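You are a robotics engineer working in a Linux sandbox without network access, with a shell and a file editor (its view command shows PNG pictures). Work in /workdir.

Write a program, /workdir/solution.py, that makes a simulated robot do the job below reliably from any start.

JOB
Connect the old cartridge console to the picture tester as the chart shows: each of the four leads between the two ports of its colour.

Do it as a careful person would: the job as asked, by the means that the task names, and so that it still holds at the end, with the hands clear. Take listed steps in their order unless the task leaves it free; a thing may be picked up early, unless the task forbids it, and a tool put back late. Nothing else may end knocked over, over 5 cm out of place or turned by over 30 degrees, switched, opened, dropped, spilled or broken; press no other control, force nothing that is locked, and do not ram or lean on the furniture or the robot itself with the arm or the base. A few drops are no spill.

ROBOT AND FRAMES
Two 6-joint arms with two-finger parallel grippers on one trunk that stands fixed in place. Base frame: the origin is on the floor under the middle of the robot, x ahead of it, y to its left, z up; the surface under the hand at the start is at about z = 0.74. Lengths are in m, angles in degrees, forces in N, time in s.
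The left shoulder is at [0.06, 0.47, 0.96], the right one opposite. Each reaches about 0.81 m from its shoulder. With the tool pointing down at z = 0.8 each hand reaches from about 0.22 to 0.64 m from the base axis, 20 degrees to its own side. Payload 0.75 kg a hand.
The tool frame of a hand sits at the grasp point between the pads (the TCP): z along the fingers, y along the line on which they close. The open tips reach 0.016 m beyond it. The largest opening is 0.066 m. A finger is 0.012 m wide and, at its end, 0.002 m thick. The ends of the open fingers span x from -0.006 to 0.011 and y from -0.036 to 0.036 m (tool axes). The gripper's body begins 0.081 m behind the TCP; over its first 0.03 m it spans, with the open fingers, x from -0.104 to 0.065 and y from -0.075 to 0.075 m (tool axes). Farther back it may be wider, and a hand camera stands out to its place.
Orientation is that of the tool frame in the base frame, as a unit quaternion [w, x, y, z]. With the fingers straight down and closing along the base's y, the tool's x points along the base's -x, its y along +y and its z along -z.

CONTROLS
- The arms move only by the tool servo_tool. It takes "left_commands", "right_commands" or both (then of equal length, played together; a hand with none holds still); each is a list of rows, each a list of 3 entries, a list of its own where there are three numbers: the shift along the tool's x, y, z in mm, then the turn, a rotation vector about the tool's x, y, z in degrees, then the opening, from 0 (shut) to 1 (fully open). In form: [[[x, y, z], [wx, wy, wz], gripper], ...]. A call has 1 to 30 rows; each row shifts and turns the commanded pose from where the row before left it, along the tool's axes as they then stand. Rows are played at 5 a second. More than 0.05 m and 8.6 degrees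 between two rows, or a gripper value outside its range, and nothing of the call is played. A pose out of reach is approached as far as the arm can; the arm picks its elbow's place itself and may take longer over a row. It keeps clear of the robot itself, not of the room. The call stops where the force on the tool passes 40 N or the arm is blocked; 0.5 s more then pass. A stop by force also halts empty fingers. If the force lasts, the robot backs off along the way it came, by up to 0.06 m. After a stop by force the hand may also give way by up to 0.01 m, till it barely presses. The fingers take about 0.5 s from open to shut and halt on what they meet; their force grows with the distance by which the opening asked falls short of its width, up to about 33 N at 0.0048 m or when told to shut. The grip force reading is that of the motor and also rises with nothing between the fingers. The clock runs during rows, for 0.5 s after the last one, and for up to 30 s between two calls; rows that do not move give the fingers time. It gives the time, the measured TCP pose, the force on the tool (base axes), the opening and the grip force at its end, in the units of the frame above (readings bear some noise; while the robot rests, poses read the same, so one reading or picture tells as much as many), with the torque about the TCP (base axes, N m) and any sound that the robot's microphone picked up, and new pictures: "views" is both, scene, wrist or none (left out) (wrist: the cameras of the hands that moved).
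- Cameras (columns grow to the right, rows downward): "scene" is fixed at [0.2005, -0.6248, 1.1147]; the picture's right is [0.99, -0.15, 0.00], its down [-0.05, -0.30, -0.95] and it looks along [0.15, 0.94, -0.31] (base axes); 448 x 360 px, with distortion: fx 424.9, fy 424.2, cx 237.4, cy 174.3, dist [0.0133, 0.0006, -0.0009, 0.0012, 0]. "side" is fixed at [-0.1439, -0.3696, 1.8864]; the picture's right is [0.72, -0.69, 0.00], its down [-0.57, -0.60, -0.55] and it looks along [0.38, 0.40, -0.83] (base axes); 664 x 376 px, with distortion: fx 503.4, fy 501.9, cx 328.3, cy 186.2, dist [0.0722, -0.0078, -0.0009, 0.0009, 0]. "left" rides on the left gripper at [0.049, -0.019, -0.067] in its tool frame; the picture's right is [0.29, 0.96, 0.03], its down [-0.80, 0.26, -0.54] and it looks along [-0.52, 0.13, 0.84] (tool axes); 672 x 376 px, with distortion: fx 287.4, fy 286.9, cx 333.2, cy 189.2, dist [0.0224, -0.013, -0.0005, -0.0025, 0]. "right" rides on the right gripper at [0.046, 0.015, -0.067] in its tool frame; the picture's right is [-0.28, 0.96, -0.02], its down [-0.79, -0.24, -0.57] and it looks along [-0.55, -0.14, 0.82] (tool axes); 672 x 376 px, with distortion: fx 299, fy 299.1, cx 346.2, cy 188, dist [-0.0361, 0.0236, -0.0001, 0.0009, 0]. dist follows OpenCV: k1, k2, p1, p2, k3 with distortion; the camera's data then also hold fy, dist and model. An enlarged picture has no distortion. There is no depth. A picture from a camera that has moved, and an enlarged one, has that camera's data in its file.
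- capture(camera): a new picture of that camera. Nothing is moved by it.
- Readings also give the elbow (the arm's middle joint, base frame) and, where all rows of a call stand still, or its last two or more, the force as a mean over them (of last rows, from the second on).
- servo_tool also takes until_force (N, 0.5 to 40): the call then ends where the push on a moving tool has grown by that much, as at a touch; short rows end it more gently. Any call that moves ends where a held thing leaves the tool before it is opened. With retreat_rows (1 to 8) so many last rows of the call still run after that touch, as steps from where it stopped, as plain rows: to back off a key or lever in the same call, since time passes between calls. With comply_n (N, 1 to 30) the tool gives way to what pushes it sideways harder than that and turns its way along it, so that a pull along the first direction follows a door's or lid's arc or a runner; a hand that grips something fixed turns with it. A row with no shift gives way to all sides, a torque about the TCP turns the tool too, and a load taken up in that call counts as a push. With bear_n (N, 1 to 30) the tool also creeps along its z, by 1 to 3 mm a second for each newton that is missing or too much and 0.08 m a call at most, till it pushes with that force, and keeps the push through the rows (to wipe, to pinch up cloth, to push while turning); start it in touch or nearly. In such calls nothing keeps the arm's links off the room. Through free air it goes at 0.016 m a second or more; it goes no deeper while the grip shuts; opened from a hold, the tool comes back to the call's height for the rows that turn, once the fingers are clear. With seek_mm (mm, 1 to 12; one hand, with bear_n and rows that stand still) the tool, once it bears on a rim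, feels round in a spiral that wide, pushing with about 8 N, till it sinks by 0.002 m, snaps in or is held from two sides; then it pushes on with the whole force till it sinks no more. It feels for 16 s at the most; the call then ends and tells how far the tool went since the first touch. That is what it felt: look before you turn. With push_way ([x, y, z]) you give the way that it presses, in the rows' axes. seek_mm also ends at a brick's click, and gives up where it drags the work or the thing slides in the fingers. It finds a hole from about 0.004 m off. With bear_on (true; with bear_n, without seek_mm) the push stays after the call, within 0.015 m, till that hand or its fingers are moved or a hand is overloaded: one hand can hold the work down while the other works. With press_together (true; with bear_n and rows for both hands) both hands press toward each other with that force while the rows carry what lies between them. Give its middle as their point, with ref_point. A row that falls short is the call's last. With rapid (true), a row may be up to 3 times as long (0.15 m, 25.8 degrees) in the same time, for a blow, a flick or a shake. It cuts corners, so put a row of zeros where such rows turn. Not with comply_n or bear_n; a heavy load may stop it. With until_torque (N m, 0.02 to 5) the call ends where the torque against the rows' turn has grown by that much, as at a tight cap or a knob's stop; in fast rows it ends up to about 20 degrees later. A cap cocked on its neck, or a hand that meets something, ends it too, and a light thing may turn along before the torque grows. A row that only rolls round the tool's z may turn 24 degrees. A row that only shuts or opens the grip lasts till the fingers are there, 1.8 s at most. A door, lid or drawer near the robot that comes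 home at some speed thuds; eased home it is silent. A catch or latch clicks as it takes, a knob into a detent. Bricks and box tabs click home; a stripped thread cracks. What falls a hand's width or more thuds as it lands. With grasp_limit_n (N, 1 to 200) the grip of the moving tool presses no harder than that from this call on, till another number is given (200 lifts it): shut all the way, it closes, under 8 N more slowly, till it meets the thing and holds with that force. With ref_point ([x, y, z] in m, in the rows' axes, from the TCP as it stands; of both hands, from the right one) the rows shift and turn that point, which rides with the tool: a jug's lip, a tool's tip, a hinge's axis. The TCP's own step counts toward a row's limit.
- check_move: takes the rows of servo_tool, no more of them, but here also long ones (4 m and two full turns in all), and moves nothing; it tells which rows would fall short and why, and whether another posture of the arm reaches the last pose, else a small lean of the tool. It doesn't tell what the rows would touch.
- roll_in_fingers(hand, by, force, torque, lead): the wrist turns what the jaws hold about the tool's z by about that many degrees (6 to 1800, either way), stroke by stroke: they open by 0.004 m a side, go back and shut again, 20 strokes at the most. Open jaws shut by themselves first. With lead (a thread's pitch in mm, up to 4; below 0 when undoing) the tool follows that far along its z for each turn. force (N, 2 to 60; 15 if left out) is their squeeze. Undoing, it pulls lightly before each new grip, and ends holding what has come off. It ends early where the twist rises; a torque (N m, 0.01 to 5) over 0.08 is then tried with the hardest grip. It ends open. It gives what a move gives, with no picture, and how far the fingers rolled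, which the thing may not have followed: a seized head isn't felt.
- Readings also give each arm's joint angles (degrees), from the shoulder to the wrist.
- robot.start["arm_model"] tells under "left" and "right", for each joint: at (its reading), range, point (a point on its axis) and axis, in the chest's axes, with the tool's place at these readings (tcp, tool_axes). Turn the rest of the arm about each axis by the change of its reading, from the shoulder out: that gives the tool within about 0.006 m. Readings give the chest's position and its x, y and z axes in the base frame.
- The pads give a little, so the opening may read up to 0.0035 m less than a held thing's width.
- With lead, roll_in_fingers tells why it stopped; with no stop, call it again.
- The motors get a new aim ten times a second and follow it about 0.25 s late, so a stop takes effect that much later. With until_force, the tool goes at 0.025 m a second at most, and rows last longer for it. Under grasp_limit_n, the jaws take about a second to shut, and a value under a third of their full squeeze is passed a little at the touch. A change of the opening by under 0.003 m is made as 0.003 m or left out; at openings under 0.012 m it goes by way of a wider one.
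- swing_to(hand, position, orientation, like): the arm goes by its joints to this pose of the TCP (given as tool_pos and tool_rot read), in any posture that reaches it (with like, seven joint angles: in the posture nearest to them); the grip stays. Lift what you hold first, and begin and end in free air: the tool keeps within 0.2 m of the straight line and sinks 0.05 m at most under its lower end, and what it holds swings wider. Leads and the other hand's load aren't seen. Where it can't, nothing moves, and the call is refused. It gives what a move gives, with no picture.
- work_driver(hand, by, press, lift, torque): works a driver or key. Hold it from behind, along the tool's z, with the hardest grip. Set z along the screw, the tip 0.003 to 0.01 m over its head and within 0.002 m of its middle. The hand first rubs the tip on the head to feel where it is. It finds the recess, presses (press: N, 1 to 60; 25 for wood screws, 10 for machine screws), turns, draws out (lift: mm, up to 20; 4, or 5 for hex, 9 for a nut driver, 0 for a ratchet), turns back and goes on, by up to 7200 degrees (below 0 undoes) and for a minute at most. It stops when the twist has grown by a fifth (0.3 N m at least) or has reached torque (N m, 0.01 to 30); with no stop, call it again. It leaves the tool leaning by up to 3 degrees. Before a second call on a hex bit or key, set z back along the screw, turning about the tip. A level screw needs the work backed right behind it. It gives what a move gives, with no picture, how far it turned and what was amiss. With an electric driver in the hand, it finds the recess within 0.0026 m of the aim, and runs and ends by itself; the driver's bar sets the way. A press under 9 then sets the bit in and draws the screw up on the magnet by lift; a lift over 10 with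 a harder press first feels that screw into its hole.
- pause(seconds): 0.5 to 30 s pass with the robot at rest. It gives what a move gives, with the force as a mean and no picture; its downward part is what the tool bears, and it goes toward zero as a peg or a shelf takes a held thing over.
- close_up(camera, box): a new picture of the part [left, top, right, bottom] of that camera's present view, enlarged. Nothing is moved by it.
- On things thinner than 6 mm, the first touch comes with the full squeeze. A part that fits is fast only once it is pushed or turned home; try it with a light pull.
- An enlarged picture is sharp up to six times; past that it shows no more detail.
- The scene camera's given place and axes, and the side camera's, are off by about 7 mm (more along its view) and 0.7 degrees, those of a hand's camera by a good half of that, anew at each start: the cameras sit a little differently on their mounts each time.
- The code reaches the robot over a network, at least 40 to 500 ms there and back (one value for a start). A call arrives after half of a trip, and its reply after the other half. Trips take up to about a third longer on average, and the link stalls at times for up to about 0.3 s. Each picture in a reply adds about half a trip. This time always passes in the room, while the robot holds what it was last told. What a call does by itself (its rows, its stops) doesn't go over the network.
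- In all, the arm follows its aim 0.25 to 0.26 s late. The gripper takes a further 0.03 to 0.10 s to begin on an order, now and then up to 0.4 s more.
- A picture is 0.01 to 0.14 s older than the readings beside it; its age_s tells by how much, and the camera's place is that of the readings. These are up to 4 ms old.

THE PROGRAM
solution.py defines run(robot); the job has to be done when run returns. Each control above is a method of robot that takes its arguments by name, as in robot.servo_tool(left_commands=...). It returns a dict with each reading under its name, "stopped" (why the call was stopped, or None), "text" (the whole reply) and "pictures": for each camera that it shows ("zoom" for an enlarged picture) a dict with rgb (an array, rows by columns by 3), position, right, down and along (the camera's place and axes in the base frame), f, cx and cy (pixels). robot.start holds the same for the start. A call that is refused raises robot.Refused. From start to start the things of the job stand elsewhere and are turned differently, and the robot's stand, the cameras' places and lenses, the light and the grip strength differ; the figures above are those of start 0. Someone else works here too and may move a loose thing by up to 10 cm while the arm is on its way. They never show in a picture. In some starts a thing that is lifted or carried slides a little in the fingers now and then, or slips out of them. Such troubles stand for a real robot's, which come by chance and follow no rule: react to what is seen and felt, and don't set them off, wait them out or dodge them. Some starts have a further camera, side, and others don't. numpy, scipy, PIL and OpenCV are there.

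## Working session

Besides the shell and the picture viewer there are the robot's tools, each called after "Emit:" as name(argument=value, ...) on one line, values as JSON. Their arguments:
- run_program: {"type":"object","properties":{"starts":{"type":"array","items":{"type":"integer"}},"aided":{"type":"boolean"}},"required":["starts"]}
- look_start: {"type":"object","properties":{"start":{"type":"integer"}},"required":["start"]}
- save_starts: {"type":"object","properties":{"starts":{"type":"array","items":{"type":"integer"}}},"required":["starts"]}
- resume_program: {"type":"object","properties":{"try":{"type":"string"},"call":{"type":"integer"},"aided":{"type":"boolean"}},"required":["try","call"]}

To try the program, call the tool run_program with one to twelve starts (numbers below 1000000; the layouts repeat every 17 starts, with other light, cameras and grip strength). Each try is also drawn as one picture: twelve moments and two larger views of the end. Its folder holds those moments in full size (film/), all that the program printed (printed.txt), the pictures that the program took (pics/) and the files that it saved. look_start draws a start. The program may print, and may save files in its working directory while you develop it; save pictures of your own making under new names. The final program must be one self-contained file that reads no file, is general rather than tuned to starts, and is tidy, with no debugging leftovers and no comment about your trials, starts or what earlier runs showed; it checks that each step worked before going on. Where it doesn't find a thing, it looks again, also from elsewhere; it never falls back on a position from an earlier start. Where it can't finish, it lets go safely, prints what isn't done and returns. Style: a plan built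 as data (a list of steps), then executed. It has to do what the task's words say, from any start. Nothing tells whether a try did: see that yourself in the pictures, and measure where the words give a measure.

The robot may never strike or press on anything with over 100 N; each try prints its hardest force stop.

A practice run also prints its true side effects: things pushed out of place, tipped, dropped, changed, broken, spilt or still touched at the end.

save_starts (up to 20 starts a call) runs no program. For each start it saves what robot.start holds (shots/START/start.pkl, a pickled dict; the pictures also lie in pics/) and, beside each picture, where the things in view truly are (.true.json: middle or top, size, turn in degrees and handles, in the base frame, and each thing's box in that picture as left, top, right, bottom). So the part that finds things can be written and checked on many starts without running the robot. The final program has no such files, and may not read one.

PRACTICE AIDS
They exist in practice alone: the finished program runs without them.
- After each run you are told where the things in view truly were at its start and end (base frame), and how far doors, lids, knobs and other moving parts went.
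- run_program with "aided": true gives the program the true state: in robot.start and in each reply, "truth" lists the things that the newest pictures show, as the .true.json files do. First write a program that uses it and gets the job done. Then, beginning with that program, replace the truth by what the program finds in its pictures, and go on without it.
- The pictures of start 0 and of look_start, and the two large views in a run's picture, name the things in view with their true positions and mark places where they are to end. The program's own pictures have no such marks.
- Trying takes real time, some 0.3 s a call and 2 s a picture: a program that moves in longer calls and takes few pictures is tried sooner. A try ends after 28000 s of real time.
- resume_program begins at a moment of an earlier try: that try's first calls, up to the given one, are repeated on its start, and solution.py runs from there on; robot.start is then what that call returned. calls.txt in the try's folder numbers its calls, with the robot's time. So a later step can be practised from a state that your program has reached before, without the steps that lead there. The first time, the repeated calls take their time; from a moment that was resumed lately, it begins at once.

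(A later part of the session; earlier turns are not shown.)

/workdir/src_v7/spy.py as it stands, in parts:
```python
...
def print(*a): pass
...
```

View /workdir/v/a.png

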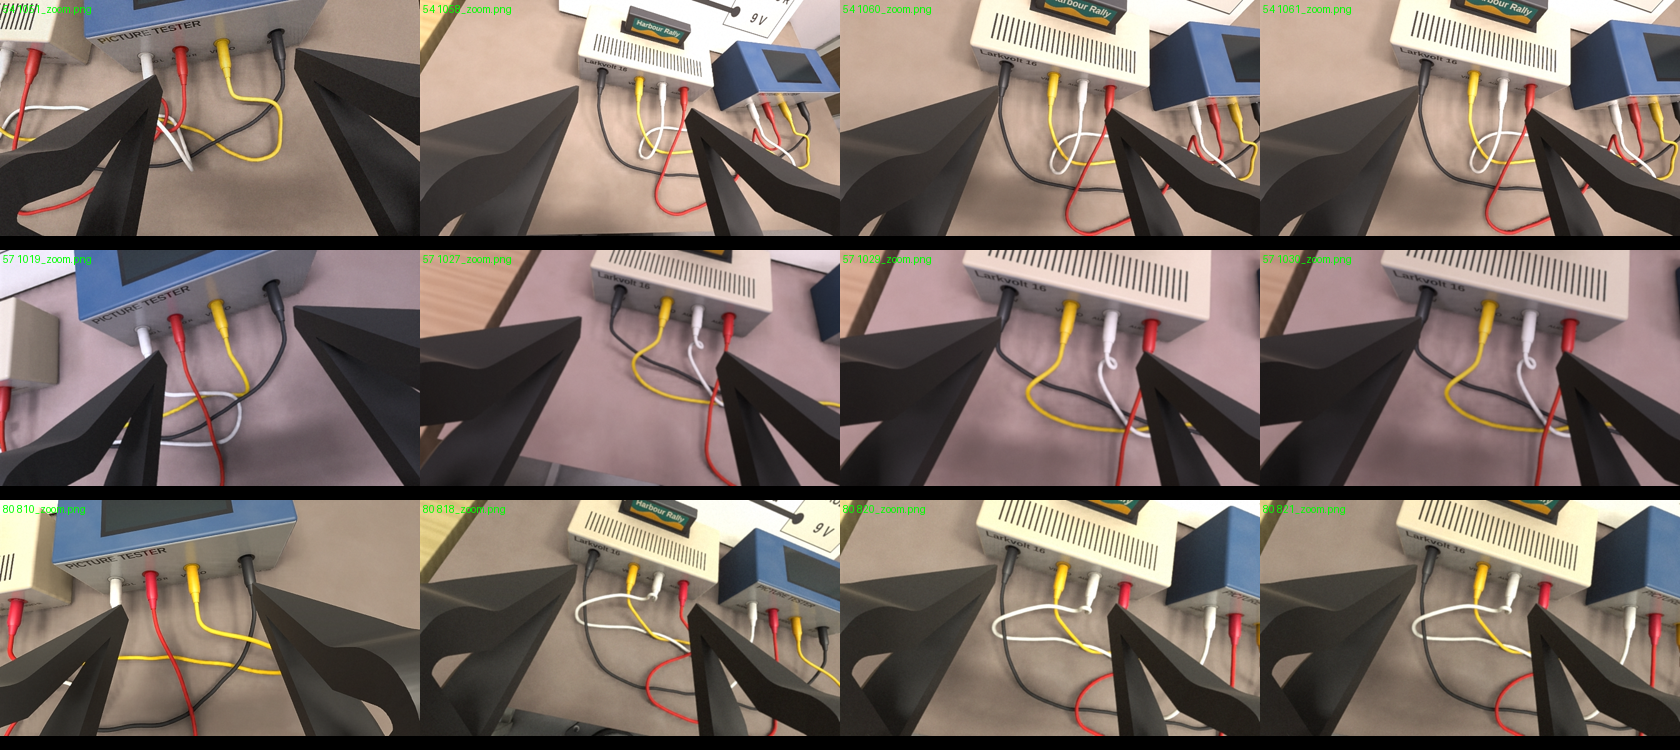

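```bash
cd /workdir && cat src/e_job.py
```

```text
# ---------------------------------------------------------------- the job

def way_down(goal):
    """The poses by which a hand comes down on a lying plug and keeps it in view."""
    stages = (0.05, 0.015), (0.02, 0.01), (0, -0.01)
    return [(goal @ Pose((0.3 * X - Z) * back)).moved(Z * up) for back, up in stages]


class Station:
    """One device, the hand that serves it, and what is known of its four plugs."""

    def __init__(self, robot, device):
        self.device = device
        self.hand = Hand(robot, HAND_FOR[device])
        self.other = None
        self.panel = None
        self.lying = {}          # colour: where the plug was last seen on the table
        self.plugged = set()     # the colours whose plugs stick in their ports
        self.seated = set()      # those of them that are home
        self.carried = None      # the colour of the plug last taken
        self.held = None         # the held plug in the tool frame

    def port(self, colour):
        return self.panel @ Pose(Y * PORTS[self.device][colour] * MM)

    def lying_height(self):
        return self.panel.p[2] - PORT_HEIGHT + RADIUS

    # ------------------------------------------------------------ looking

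    def see_panel(self, guess, reach):
        picture = self.hand.look()
        if self.held:
            picture.hide((self.hand.pose @ self.held).at(plug_hull(0.04)))
        panel = find_panel(picture, self.device, self.plugged, guess, reach)
        note('panel', self, picture, panel)  #DEV
        self.panel = panel or self.panel
        return panel

    def seek_panel(self):
        hand = self.hand
        middle = self.panel or Pose((0.44, 0.16 * hand.outward, SURFACE + PORT_HEIGHT))
        for ahead, aside in ((0, 0), (0.03, 0.12), (0.03, -0.12), (0.1, 0), (-0.06, 0)):
            guess = middle.moved((ahead, aside * hand.outward, 0))
            hand.watch(guess.p, 0.28, guess.heading(), 60)
            if not hand.mount.any() and not self.held:
                hand.calibrate()
            if hand.mount.any() and self.see_panel(guess, 0.17):
                hand.watch(self.panel.at(X * -0.025), 0.18, self.panel.heading(), 50)
                if self.see_panel(self.panel, 0.04):
                    return
        raise Setback(f"the {self.device} is not to be seen")

    def look_at_table(self):
        """A picture in which the devices and the plugs in them are disregarded."""
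        picture = self.hand.look()
        for station in (self, self.other):
            picture.hide(station.panel.level().at(list(product((0.012, 0.25), (-0.095, 0.095), (-0.03, 0.045)))))
            for colour in station.plugged:
                picture.hide(station.port(colour).at(list(product((-0.04, 0), (-0.012, 0.012), (0,)))))
        return picture

    def survey(self, colours):
        """Look for plugs from above, from more places if need be. Gives the last picture."""
        hand, missing = self.hand, set(colours)
        places = [(*self.lying[colour].p[:2], 0.27) for colour in colours if colour in self.lying]
        places += [(self.panel.p[0] + ahead, self.panel.p[1] + aside * hand.outward, 0.32)
                   for ahead, aside in ((-0.1, 0.13), (-0.1, 0.25), (-0.1, 0), (-0.18, 0.1), (-0.02, 0.2))]
        for *place, distance in places:
            centre = np.r_[place, self.lying_height()]
            hand.watch(centre, distance, 90 * hand.outward, 25)
            picture = self.look_at_table()
            for colour in sorted(missing):
                plug = find_plug(picture, colour, Pose(centre), 0.16)
                note('survey', self, picture, plug, colour)  #DEV
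                if plug:
                    self.lying[colour] = plug.level()
                    missing.remove(colour)
            if not missing:
                return picture
        raise Setback(f"no {' or '.join(sorted(missing))} plug is to be seen")

    def see_lying(self, colour, reach):
        """Measure a plug on the table from close by. Gives its pose and the picture."""
        picture = self.hand.look()
        for rise in (0, reach / 2, -reach / 2):
            plug = find_plug(picture, colour, self.lying[colour].moved(Z * rise), reach, swerve=40, least=1.05)
            note('lying', self, picture, plug, colour)  #DEV
            if plug:
                self.lying[colour] = plug.level()
                return self.lying[colour], picture
        raise Setback("the plug is not where it was")

    def see_held(self, colour):
        """Measure how the plug sits in the fingers."""
        hand = self.hand
        guess = hand.pose @ self.held
        picture = hand.look(guess.at(list(product((-0.016, 0.014), (-0.016, 0.016), (0,)))))
        plug = find_held(picture, colour, guess)
        note('held', self, picture, DBG['best'], colour)  #DEV
        if plug:
            self.held = hand.pose.inverse() @ plug
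        return plug

    def see_port(self, colour):
        """Measure the panel again from close by."""
        hand = self.hand
        picture = hand.look(self.port(colour).at(list(product((-0.015, 0.01), (-0.075, 0.075), (0,)))))
        picture.hide((hand.pose @ self.held).at(plug_hull(0.04)))
        panel = find_port(picture, self.device, self.plugged, colour, self.panel)
        note('port', self, picture, DBG['best'], colour)  #DEV
        self.panel = panel or self.panel
        return panel

    # ------------------------------------------------------------ taking a plug

    def room(self, points):
        """The distance of points from the device and the plugs in it."""
        plugs = [PLUG_BOX + Y * PORTS[self.device][colour] * MM for colour in self.plugged]
        return distance(self.panel.level().local(points), np.vstack([BOXES[self.device], *plugs]))

    def clearance(self, pose):
        points = pose.at(HAND_POINTS)
        body = points[HAND_POINTS[:, 2] < -0.04]
        return min(distance(body, ROBOT_PLATE) + 0.004, self.room(points), self.other.room(points))

    def working_grip(self, plug, margin):
        """A grip on a lying plug in which it can go straight to its port, if there is room for one."""
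        for room, roll in product((max(margin, 0.018), margin), (0, 8, -8, 14, -14)):
            grip = grip_pose(TILT, roll)
            if self.clearance(plug @ grip) > room and self.hand.reaches(*way_down(plug @ grip), bends=[1]):
                return grip
        return None

    def any_grip(self, plug):
        """The grip with the most room round it."""
        options = []
        for tilt, roll, flip in product((0, 15, -15, 30, -30), np.linspace(-36, 36, 11), (0, 180)):
            grip = grip_pose(tilt, roll, flip)
            room = min(self.clearance(plug @ grip), 0.02) / MM
            options.append((room - 0.3 * abs(roll) - 0.1 * abs(tilt) - flip / 60, grip))
        for _, grip in sorted(options, key=lambda option: -option[0]):
            if self.clearance(plug @ grip) > -0.015 and self.hand.reaches(*way_down(plug @ grip)):
                return grip
        raise Setback("there is no room to grip the plug")

    def straddle(self, colour, grip, picture):
        """Set the fingers on the table on both sides of a plug, with no other lead between them."""
        hand, plug = self.hand, self.lying[colour]
        goal = plug @ grip
        up = np.cross(plug.R[:, 0], goal.R[:, 1])
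        up, slant = up * np.sign(up[2]), abs(goal.R[2, 1])
        hand.grip(PLUG_OPENING)
        goal = hand.touch_down(goal, up, sight=goal.at(FINGERTIP) - picture.camera.p)
        right, left = leads_beside(picture, colour, plug)
        say('  fingers', right, left)  #DEV
        if right or left or slant > 0.16:
            # Close in above any lead alongside, push the plug away from it, and sink again along the plug's sides.
            rise = (7.5 - 12 * slant) * MM
            hand.settle(goal.moved(up * rise), within=1.2 * MM)
            aside = goal.moved(plug.R[:, 1] * (right - left) * 4 * MM)
            for wider in (0, 0.05, 0.1):
                hand.grip(SNUG_OPENING + wider)
                if hand.touch_down(aside, up, rise).p[2] < goal.p[2] + 2.8 * MM:
                    break
                hand.glide(hand.relaxed())
        # Ease off the table, the less so the more the lower finger of a slanting hand will rise as it shuts.
        ease = max(0, np.interp(hand.force[2], (10, 22), (0.4, 0.7)) - 1.2 * slant)
        hand.glide(hand.aim.moved(hand.give(FINGERTIP, hand.force * ease)))
        note('down', self, plug @ grip, grip, colour)  #DEV

    def take(self, colour, grip):
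        """Lift a plug off the table."""
        hand, plug = self.hand, self.lying[colour]
        if plug.p[0] < PLATE_EDGE + 0.07 or self.room(plug.at([X * -0.02])) < 0.035:
            hand.grip(PLUG_OPENING)
        hand.travel(*way_down(plug @ grip))
        plug, _ = self.see_lying(colour, 0.04)
        hand.settle(way_down(plug @ grip)[1], within=4 * MM)
        plug, picture = self.see_lying(colour, 0.015)
        self.straddle(colour, grip, picture)
        hand.grip(0)
        note('shut', self)  #DEV
        if not hand.holds_plug():
            raise Setback("the fingers did not close on the plug alone")
        self.carried, self.held = colour, grip.inverse()
        hand.glide(hand.pose.moved(Z * 0.05 - plug.R[:, 0] * 0.01))

    def better_place(self, colour, grip, picture, margin):
        """A bare part of the table where a plug can be laid in this grip and taken up in a working grip."""
        hand, other, plug = self.hand, self.other, self.lying[colour]
        far_end = other.port(colour) if colour in other.plugged else other.lying.get(colour, other.panel)
        slack = max(0.55, np.linalg.norm(plug.p - far_end.p) - 0.01)

        def cost(option):
            place, clutter = option
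            way = plug.way_to(place)
            drag = max(0, np.linalg.norm(place.p - far_end.p) - slack)
            return 2 * clutter + np.linalg.norm(way[:3]) + 0.15 * abs(way[5]) + 2 * drag

        for place, _ in sorted(bare_places(picture, colour, plug.p), key=cost):
            # The stiff lead takes the plug part of the way back.
            sprung = place.moved(*np.split(np.clip(place.way_to(plug) / 2, -SPRING, SPRING), 2))
            if (self.clearance(place @ grip) > 0.015
                    and all(self.working_grip(pose, margin) for pose in (place, sprung))
                    and hand.reaches(*way_down(place @ grip), bends=[hand.bend()])):
                note('lay', self, picture, place, colour, _)  #DEV
                return place
        raise Setback("there is no bare place for the plug")

    def put_down(self, place):
        goal = place @ self.held.inverse()
        self.hand.travel(*way_down(goal)[1:])
        self.hand.touch_down(goal)
        self.let_go()

    def let_go(self):
        hand = self.hand
        hand.glide(hand.relaxed())
        hand.grip(max(hand.opening, PLUG_OPENING))
        self.held = None
        hand.glide(hand.relaxed() @ Pose(Z * -0.02))
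        hand.glide(raised(hand.aim))
        hand.grip(1.0)

    def withdraw(self):
        if self.hand.opening < 1:
            self.let_go()
        self.hand.park()

    def fetch(self, colour):
        """Get the plug into a working grip, moving it to a better place first if need be."""
        for needed, wanted in ((0.018, 0.022), (0.012, 0.03), (0.006, 0.04)):
            picture = self.survey([colour])
            grip = self.working_grip(self.lying[colour], needed)
            if grip:
                return self.take(colour, grip)
            grip = self.any_grip(self.lying[colour])
            self.take(colour, grip)
            self.lying[colour] = self.better_place(colour, grip, picture, wanted)
            self.put_down(self.lying[colour])
        raise Setback("the plug does not stay where it can be gripped")

    # ------------------------------------------------------------ plugging it in

    def way_in(self, colour, roll):
        """The poses by which the hand brings a plug to its port."""
        port, grip = self.port(colour).level() @ Pose(R=turn(X, roll)), Pose(X * -BARREL[colour]) @ grip_pose(TILT)
        return [port @ Pose(np.multiply(place, MM)) @ grip for place in (FAR, NEAR, (18, 0, 0))]

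    def best_roll(self, colour):
        """The roll about the plug that suits the arm and leaves it room to twist."""
        def margin(roll):
            way = self.way_in(colour, roll)
            twist = [self.way_in(colour, roll + more)[-1] for more in (-TWIST, 0, TWIST)]
            leeways = [self.hand.chain.leeway(poses, [1]) for poses in ([raised(way[0]), *way], twist)]
            return np.minimum(leeways, (20, 8)).sum() - abs(roll) / 4
        return max((0, 15, -15, 25, -25, 35, -35), key=margin)

    def tip(self, colour):
        return self.held @ Pose(X * BARREL[colour])

    def offset(self, colour):
        """The plug's tip as seen from the mouth of its port."""
        return self.port(colour).local((self.hand.pose @ self.tip(colour)).p)

    def line_up(self, colour, offset, roll):
        """The pose of the plug's tip at an offset in mm from its port."""
        return self.port(colour) @ Pose(np.multiply(offset, MM), turn(X, roll))

    def present(self, colour, roll):
        """Bring the hand above a port, and see that the device is as expected."""
        self.hand.travel(*self.way_in(colour, roll))
        if not self.see_panel(self.panel, 0.12):
            self.seek_panel()
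            self.hand.travel(*self.way_in(colour, roll))
            self.see_panel(self.panel, 0.03)

    def approach(self, colour, place, roll):
        """Bring the tip to a place on its way to the port, and look at the port from there."""
        self.hand.settle(self.line_up(colour, turn(X, roll) @ place, roll), self.tip(colour), MM * np.array([2, 4, 4]))
        if not (self.see_port(colour) or self.see_panel(self.panel, 0.03)):
            raise Setback("the port is not where it was")

    def steer(self, colour, spot, roll):
        """Move the tip forward till it presses lightly, and over the panel toward a spot, in mm from the port."""
        hand, tip = self.hand, self.tip(colour)
        for _ in range(8):
            depth, *across = self.offset(colour) / MM
            push, near = -hand.force @ self.panel.R[:, 0], np.linalg.norm(across - spot) < 0.8
            if depth > 2.5 or near and push > 6 and depth > -1.5:
                break
            ahead = max(np.clip(((8 if near else 4) - push) / 3, -1, 1.5), -1.5 - depth)
            hand.nudge(tip.p, (hand.pose @ tip).way_to(self.line_up(colour, (depth + ahead, *spot), roll)))
            note('steer', self, colour)  #DEV

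    def enter(self, colour, spot, roll):
        """Get the tip into the port, or onto the spot where its mouth is taken to be."""
        self.hand.settle(self.line_up(colour, (-4, *spot), roll), self.tip(colour), MM * np.array([3, 1.2, 1.2]))
        self.see_port(colour)
        for least in (-0.3, -0.7, -1.1, -1.5):
            self.steer(colour, spot, roll)
            self.see_held(colour)
            self.see_port(colour)
            depth, *across = self.offset(colour) / MM
            if depth > 0.9 or depth > least and np.linalg.norm(across - spot) < 1:
                return True
        return False

    def has_crept(self, first):
        """Tells whether the fingers are about to slide off a plug that they first held so."""
        ahead, _, above = self.held.local(FINGERTIP)
        return ahead > -8 * MM or above > max(first.local(FINGERTIP)[2], 0) + 3 * MM

    def regrip(self, colour, depth, roll):
        """Take a fresh hold of a plug that sticks so deep in its port."""
        hand, grip = self.hand, grip_pose(TILT).moved(Z * -2 * MM)
        hand.glide(hand.relaxed())
        hand.grip(PLUG_OPENING)
        hand.settle(self.line_up(colour, (depth - BARREL[colour] / MM, 0, 0), roll) @ grip, within=1.2 * MM)
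        hand.grip(0)
        note('regrip', self, hand.width)  #DEV
        self.held = grip.inverse()
        if not (hand.holds_plug() and self.see_held(colour)):
            raise Setback("the plug has slipped out of the fingers")
        self.see_port(colour)

    def swing(self, colour):
        """How to rock the plug: gently with the wrist at the mouth, then about its own axis if the arm can."""
        hand, depth = self.hand, self.offset(colour)[0]
        twist = self.held.R[:, 0] * TWIST
        way = [hand.aim @ Pose(R=turn(twist, part)) for part in (-1, -0.5, 0, 0.5, 1)]
        if depth > 3 * MM and hand.chain.leeway(way, [hand.bend()]) > 4:
            return twist
        return Z * ROLL * (1 if depth > 2 * MM else 0.6)

    def stroke(self, colour, more, sense):
        """Push so many newtons harder and rock the plug."""
        hand = self.hand
        axis, pads = self.panel.R[:, 0], hand.pose.R[:, 1]
        pivot = self.tip(colour).at(X * -self.offset(colour)[0] / 2)
        shift = hand.give(pivot, axis * more)
        shift /= max(1, np.linalg.norm(shift) / (8 * MM))
        # The plug pivots about the line of the pads, so a shift of the hand straightens it that way.
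        askew = np.cross((hand.pose @ self.held).R[:, 0], axis)
        shift += np.cross(axis, pads) * np.clip(askew @ pads, -0.12, 0.12) * 13 * MM
        with suppress(Setback):
            hand.rock(pivot, shift, (askew - pads * (askew @ pads)) / 2, self.swing(colour) * sense)

    def push_home(self, colour, spot, roll):
        """Work the plug in, as a plain push would shove the device. Tells whether it is home."""
        hand, before, first = self.hand, self.port(colour), self.held
        wanted, pushes, depths = PUSH, [], [self.offset(colour)[0] / MM]
        for count in range(STROKES):
            pushes.append(-hand.force @ self.panel.R[:, 0])
            slid, before = before.local(self.port(colour).p)[0] > 1.2 * MM, self.port(colour)
            wanted = np.mean(pushes[-2:]) - 1 if slid else wanted + 0.4
            self.stroke(colour, np.clip((wanted - np.mean(pushes[-2:])) / 2, 0, 2 if count else 4), (-1) ** count)
            note('push %d' % count, self, colour, tdev(SPY[0], self.device))  #DEV
            if hand.sounds.rfind("snap") > hand.sounds.rfind("pop"):
                return True
            self.see_held(colour)
            self.see_port(colour)
            if hand.holds_plug():
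                depths.append(self.offset(colour)[0] / MM)
            if depths[-1] > 3.5 and (not hand.holds_plug() or self.has_crept(first)):
                self.regrip(colour, depths[-1], roll)
                first, pushes = self.held, []
            elif not hand.holds_plug():
                raise Setback("the plug has slipped out of the fingers")
            if min(depths[-4:]) > BARREL[colour] / MM - 0.7 and count > 3:
                return True
            depth, *across = self.offset(colour) / MM
            if depth < 2 and count > 5 or np.linalg.norm(across - spot) > np.clip(1 + depth, 1.7, 4):
                break
        return False

    def sticks(self, colour):
        depth, *across = self.offset(colour) / MM
        return depth > 3 and np.linalg.norm(across) < 4

    def back_off(self, colour):
        if np.linalg.norm(self.offset(colour)) < 0.02:
            self.hand.glide(self.hand.relaxed().moved(self.panel.R[:, 0] * -0.012), 4 * MM)

    def plug_in(self, colour, roll):
        self.present(colour, roll)
        seen = self.see_held(colour)
        note('roll', self, roll)  #DEV
        self.approach(colour, MIDWAY, roll)
        for spot in np.array(MOUTH_SPOTS):
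            self.approach(colour, NEAR, roll)
            if not (self.see_held(colour) or seen) or not self.hand.holds_plug():
                raise Setback("the plug does not sit right in the fingers")
            if self.enter(colour, spot, roll) and self.push_home(colour, spot, roll):
                return
            if self.sticks(colour):
                break
            self.back_off(colour)
        raise Setback("the plug does not snap in")

    def press_in(self, colour, roll):
        """Seat a plug that was left part of the way in."""
        self.hand.grip(PLUG_OPENING)
        self.present(colour, roll)
        self.carried, self.held = colour, grip_pose(TILT).inverse()
        self.approach(colour, MIDWAY, roll)
        self.approach(colour, NEAR, roll)
        self.plugged.remove(colour)
        self.regrip(colour, 5, roll)
        if not self.push_home(colour, np.zeros(2), roll):
            raise Setback("the plug does not snap in")

    def connect(self, colour):
        if colour in self.seated:
            return
        self.other.hand.park()
        self.hand.sounds, roll = "", self.best_roll(colour)
        if colour in self.plugged:
            self.press_in(colour, roll)
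        else:
            self.fetch(colour)
            self.plug_in(colour, roll)
        note('seated', self, colour, tdev(SPY[0], self.device))  #DEV
        self.plugged.add(colour)
        self.seated.add(colour)
        self.let_go()

    # ------------------------------------------------------------ the other steps of the plan

    def explore(self):
        self.other.hand.park()
        self.seek_panel()

    def make_room(self):
        """Slide the device back a little if a hand with a plug would not fit between it and the robot."""
        hand, finger = self.hand, Pose(R=facing(0, TILT)) @ Pose(MM * np.array([-6, 0, -16]))
        rear = min(self.way_in(colour, 0)[1].at(HAND_POINTS)[:, 0].min() for colour in CHANNEL)
        place = self.panel.at(X * min(PLATE_EDGE + 0.014 - rear, SHOVE))
        for _ in range(2):
            short = min(self.panel.local(place)[0], SHOVE)
            say('  short', short)  #DEV
            if short < 0.006:
                return
            self.other.hand.park()
            hand.travel(self.panel.level() @ Pose((-0.035, 0, 0.055)) @ finger)
            self.see_panel(self.panel, 0.03)
            hand.grip(0)
            start, goal = (self.panel.level() @ Pose((ahead, 0, -0.008)) @ finger for ahead in (-0.012, short))
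            hand.settle(start)
            hand.glide(hand.aim.moved(goal.p - start.p), 3 * MM)
            hand.settle(goal, within=3 * MM, tries=2)
            note('shoved', self, ff(hand.force), tdev(SPY[0], self.device))  #DEV
            hand.settle(start, within=5 * MM)
            self.let_go()
            self.seek_panel()

    def count_plugs(self):
        self.other.hand.park()
        self.survey(set(CHANNEL) - self.plugged)

    def inspect(self):
        """See which of the ports that were worked on have their plugs in."""
        self.explore()
        picture = self.hand.look()
        for colour in self.plugged | {self.carried} - {None}:
            verdict = looks_plugged(picture, self.device, self.panel, colour)
            if verdict is not None:
                self.plugged = self.plugged | {colour} if verdict else self.plugged - {colour}
        self.seated &= self.plugged
        say('  inspect', self.plugged)  #DEV

    def recover(self):
        """Put a held plug back unless it sticks in its port, get the hand clear and look at the device."""
        steps = [(self.withdraw,), (self.inspect,)]
        if self.held and self.hand.holds_plug() and not self.sticks(self.carried):
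            steps[:0] = [(self.back_off, self.carried), (self.put_down, self.lying[self.carried])]
        for action, *arguments in steps:
            with suppress(Setback, self.hand.robot.Refused):
                action(*arguments)
```

```bash
cd /workdir && cat > t41.py <<'E'
import sys,glob,re,os
from PIL import Image, ImageDraw
run=sys.argv[1]; starts=sys.argv[2].split(',')
W=450;H=220
im=Image.new('RGB',(W*4,H*((len(starts)+1)//2)))
for r,s in enumerate(starts):
    fs=sorted(glob.glob(f'runs/{run}_start{s}/pics/*.png'),key=lambda f:int(os.path.basename(f).split('_')[0]))
    for c,f in enumerate((fs[-1],fs[-4])):
        a=Image.open(f).convert('RGB'); w,h=a.size
        a=a.crop((int(w*.2),0,int(w*.8),int(h*.56))).resize((W,H),Image.LANCZOS)
        x,y=((r%2)*2+c)*W,(r//2)*H
        im.paste(a,(x,y))
        ImageDraw.Draw(im).text((x+3,y+3),s,fill=(0,255,0))
im.save('v/a.png')
E
python t41.py 059 81,39,44,59,62,65,111,52,83; cat src/f_run.py
```

```text
# ---------------------------------------------------------------- the plan

Step = namedtuple("Step", "action station colour", defaults=[None])


def execute(robot, plan):
    for action, station, colour in plan:
        for _ in range(TRIES):
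            TAG[0] = f"{station.device} {colour or action.__name__}"; say('==', TAG[0], 't=%.0f' % robot.t)  #DEV
            try:
                action(station, colour) if colour else action(station)
                break
            except (Setback, robot.Refused) as trouble:
                print(f"{action.__name__} {station.device} {colour or ''}: {trouble}")
                setback(robot, trouble)  #DEV
                station.recover()


def urgency(step):
    """Orders the plugs. First come those that a tug on their lead could draw into a corner; then, for each
    device, those right before its panel, as other leads will cover that place."""
    station, plug = step.station, step.station.lying.get(step.colour)
    if not plug:
        return (np.inf,)
    room = min(station.room(plug.at([X * 0, X * -0.05, X * -0.1])), plug.p[0] - PLATE_EDGE, 0.03)
    return room, station.device, np.linalg.norm(plug.p - station.panel.at(X * -0.02))


def connections(stations):
    return [Step(Station.connect, station, colour) for station in stations for colour in CHANNEL
            if colour not in station.seated]


def wiring_plan(stations):
    plan = sorted(connections(stations), key=urgency)
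    return plan and plan + [Step(Station.inspect, station) for station in stations]


def run(robot):
    stations = tester, console = [Station(robot, device) for device in HAND_FOR]
    tester.other, console.other = console, tester
    execute(robot, [Step(Station.explore, station) for station in stations])
    if tester.panel and console.panel:
        execute(robot, [Step(action, station) for station in stations
                        for action in (Station.make_room, Station.count_plugs)])
        for _ in range(ROUNDS):
            execute(robot, wiring_plan(stations))
    execute(robot, [Step(Station.withdraw, station) for station in stations])
    for step in connections(stations):
        print(f"Not done: the {step.colour} lead is not connected to the {step.station.device}.")
```

View /workdir/v/a.png

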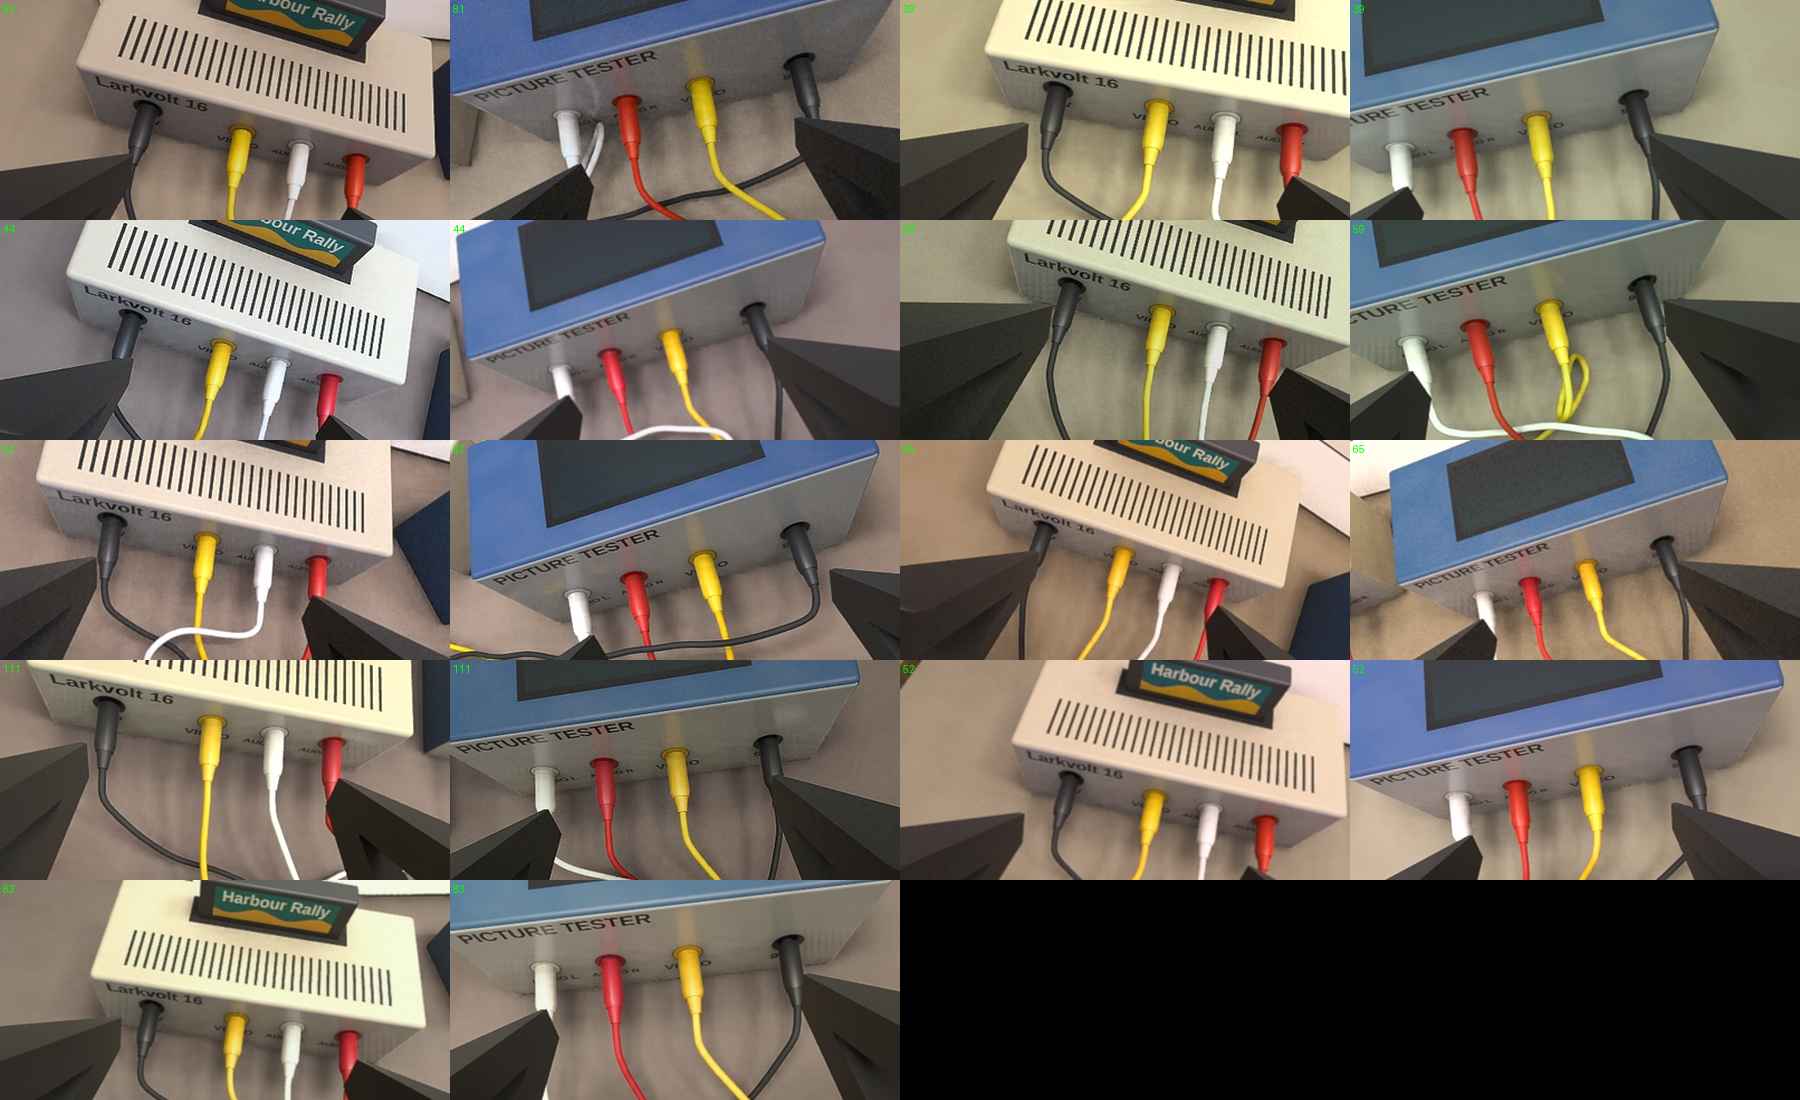

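```bash
cd /workdir && grep -nE "DEV|truth|open\(|pickle|import |note\(|say\(" solution.py; python -c "
for s in (1003,2008,3013,4019,5014,60013,70012,80014,123456,234567,345678,456789): print(s, s%17)"
```

```text
7:import re
8:from collections import namedtuple
9:from contextlib import suppress
10:from itertools import combinations, islice, product
12:import cv2
13:import numpy as np
14:from scipy.ndimage import maximum_filter1d, median_filter
15:from scipy.spatial.transform import Rotation
1003 0
2008 2
3013 4
4019 7
5014 16
60013 3
70012 6
80014 12
123456 2
234567 1
345678 0
456789 16
```

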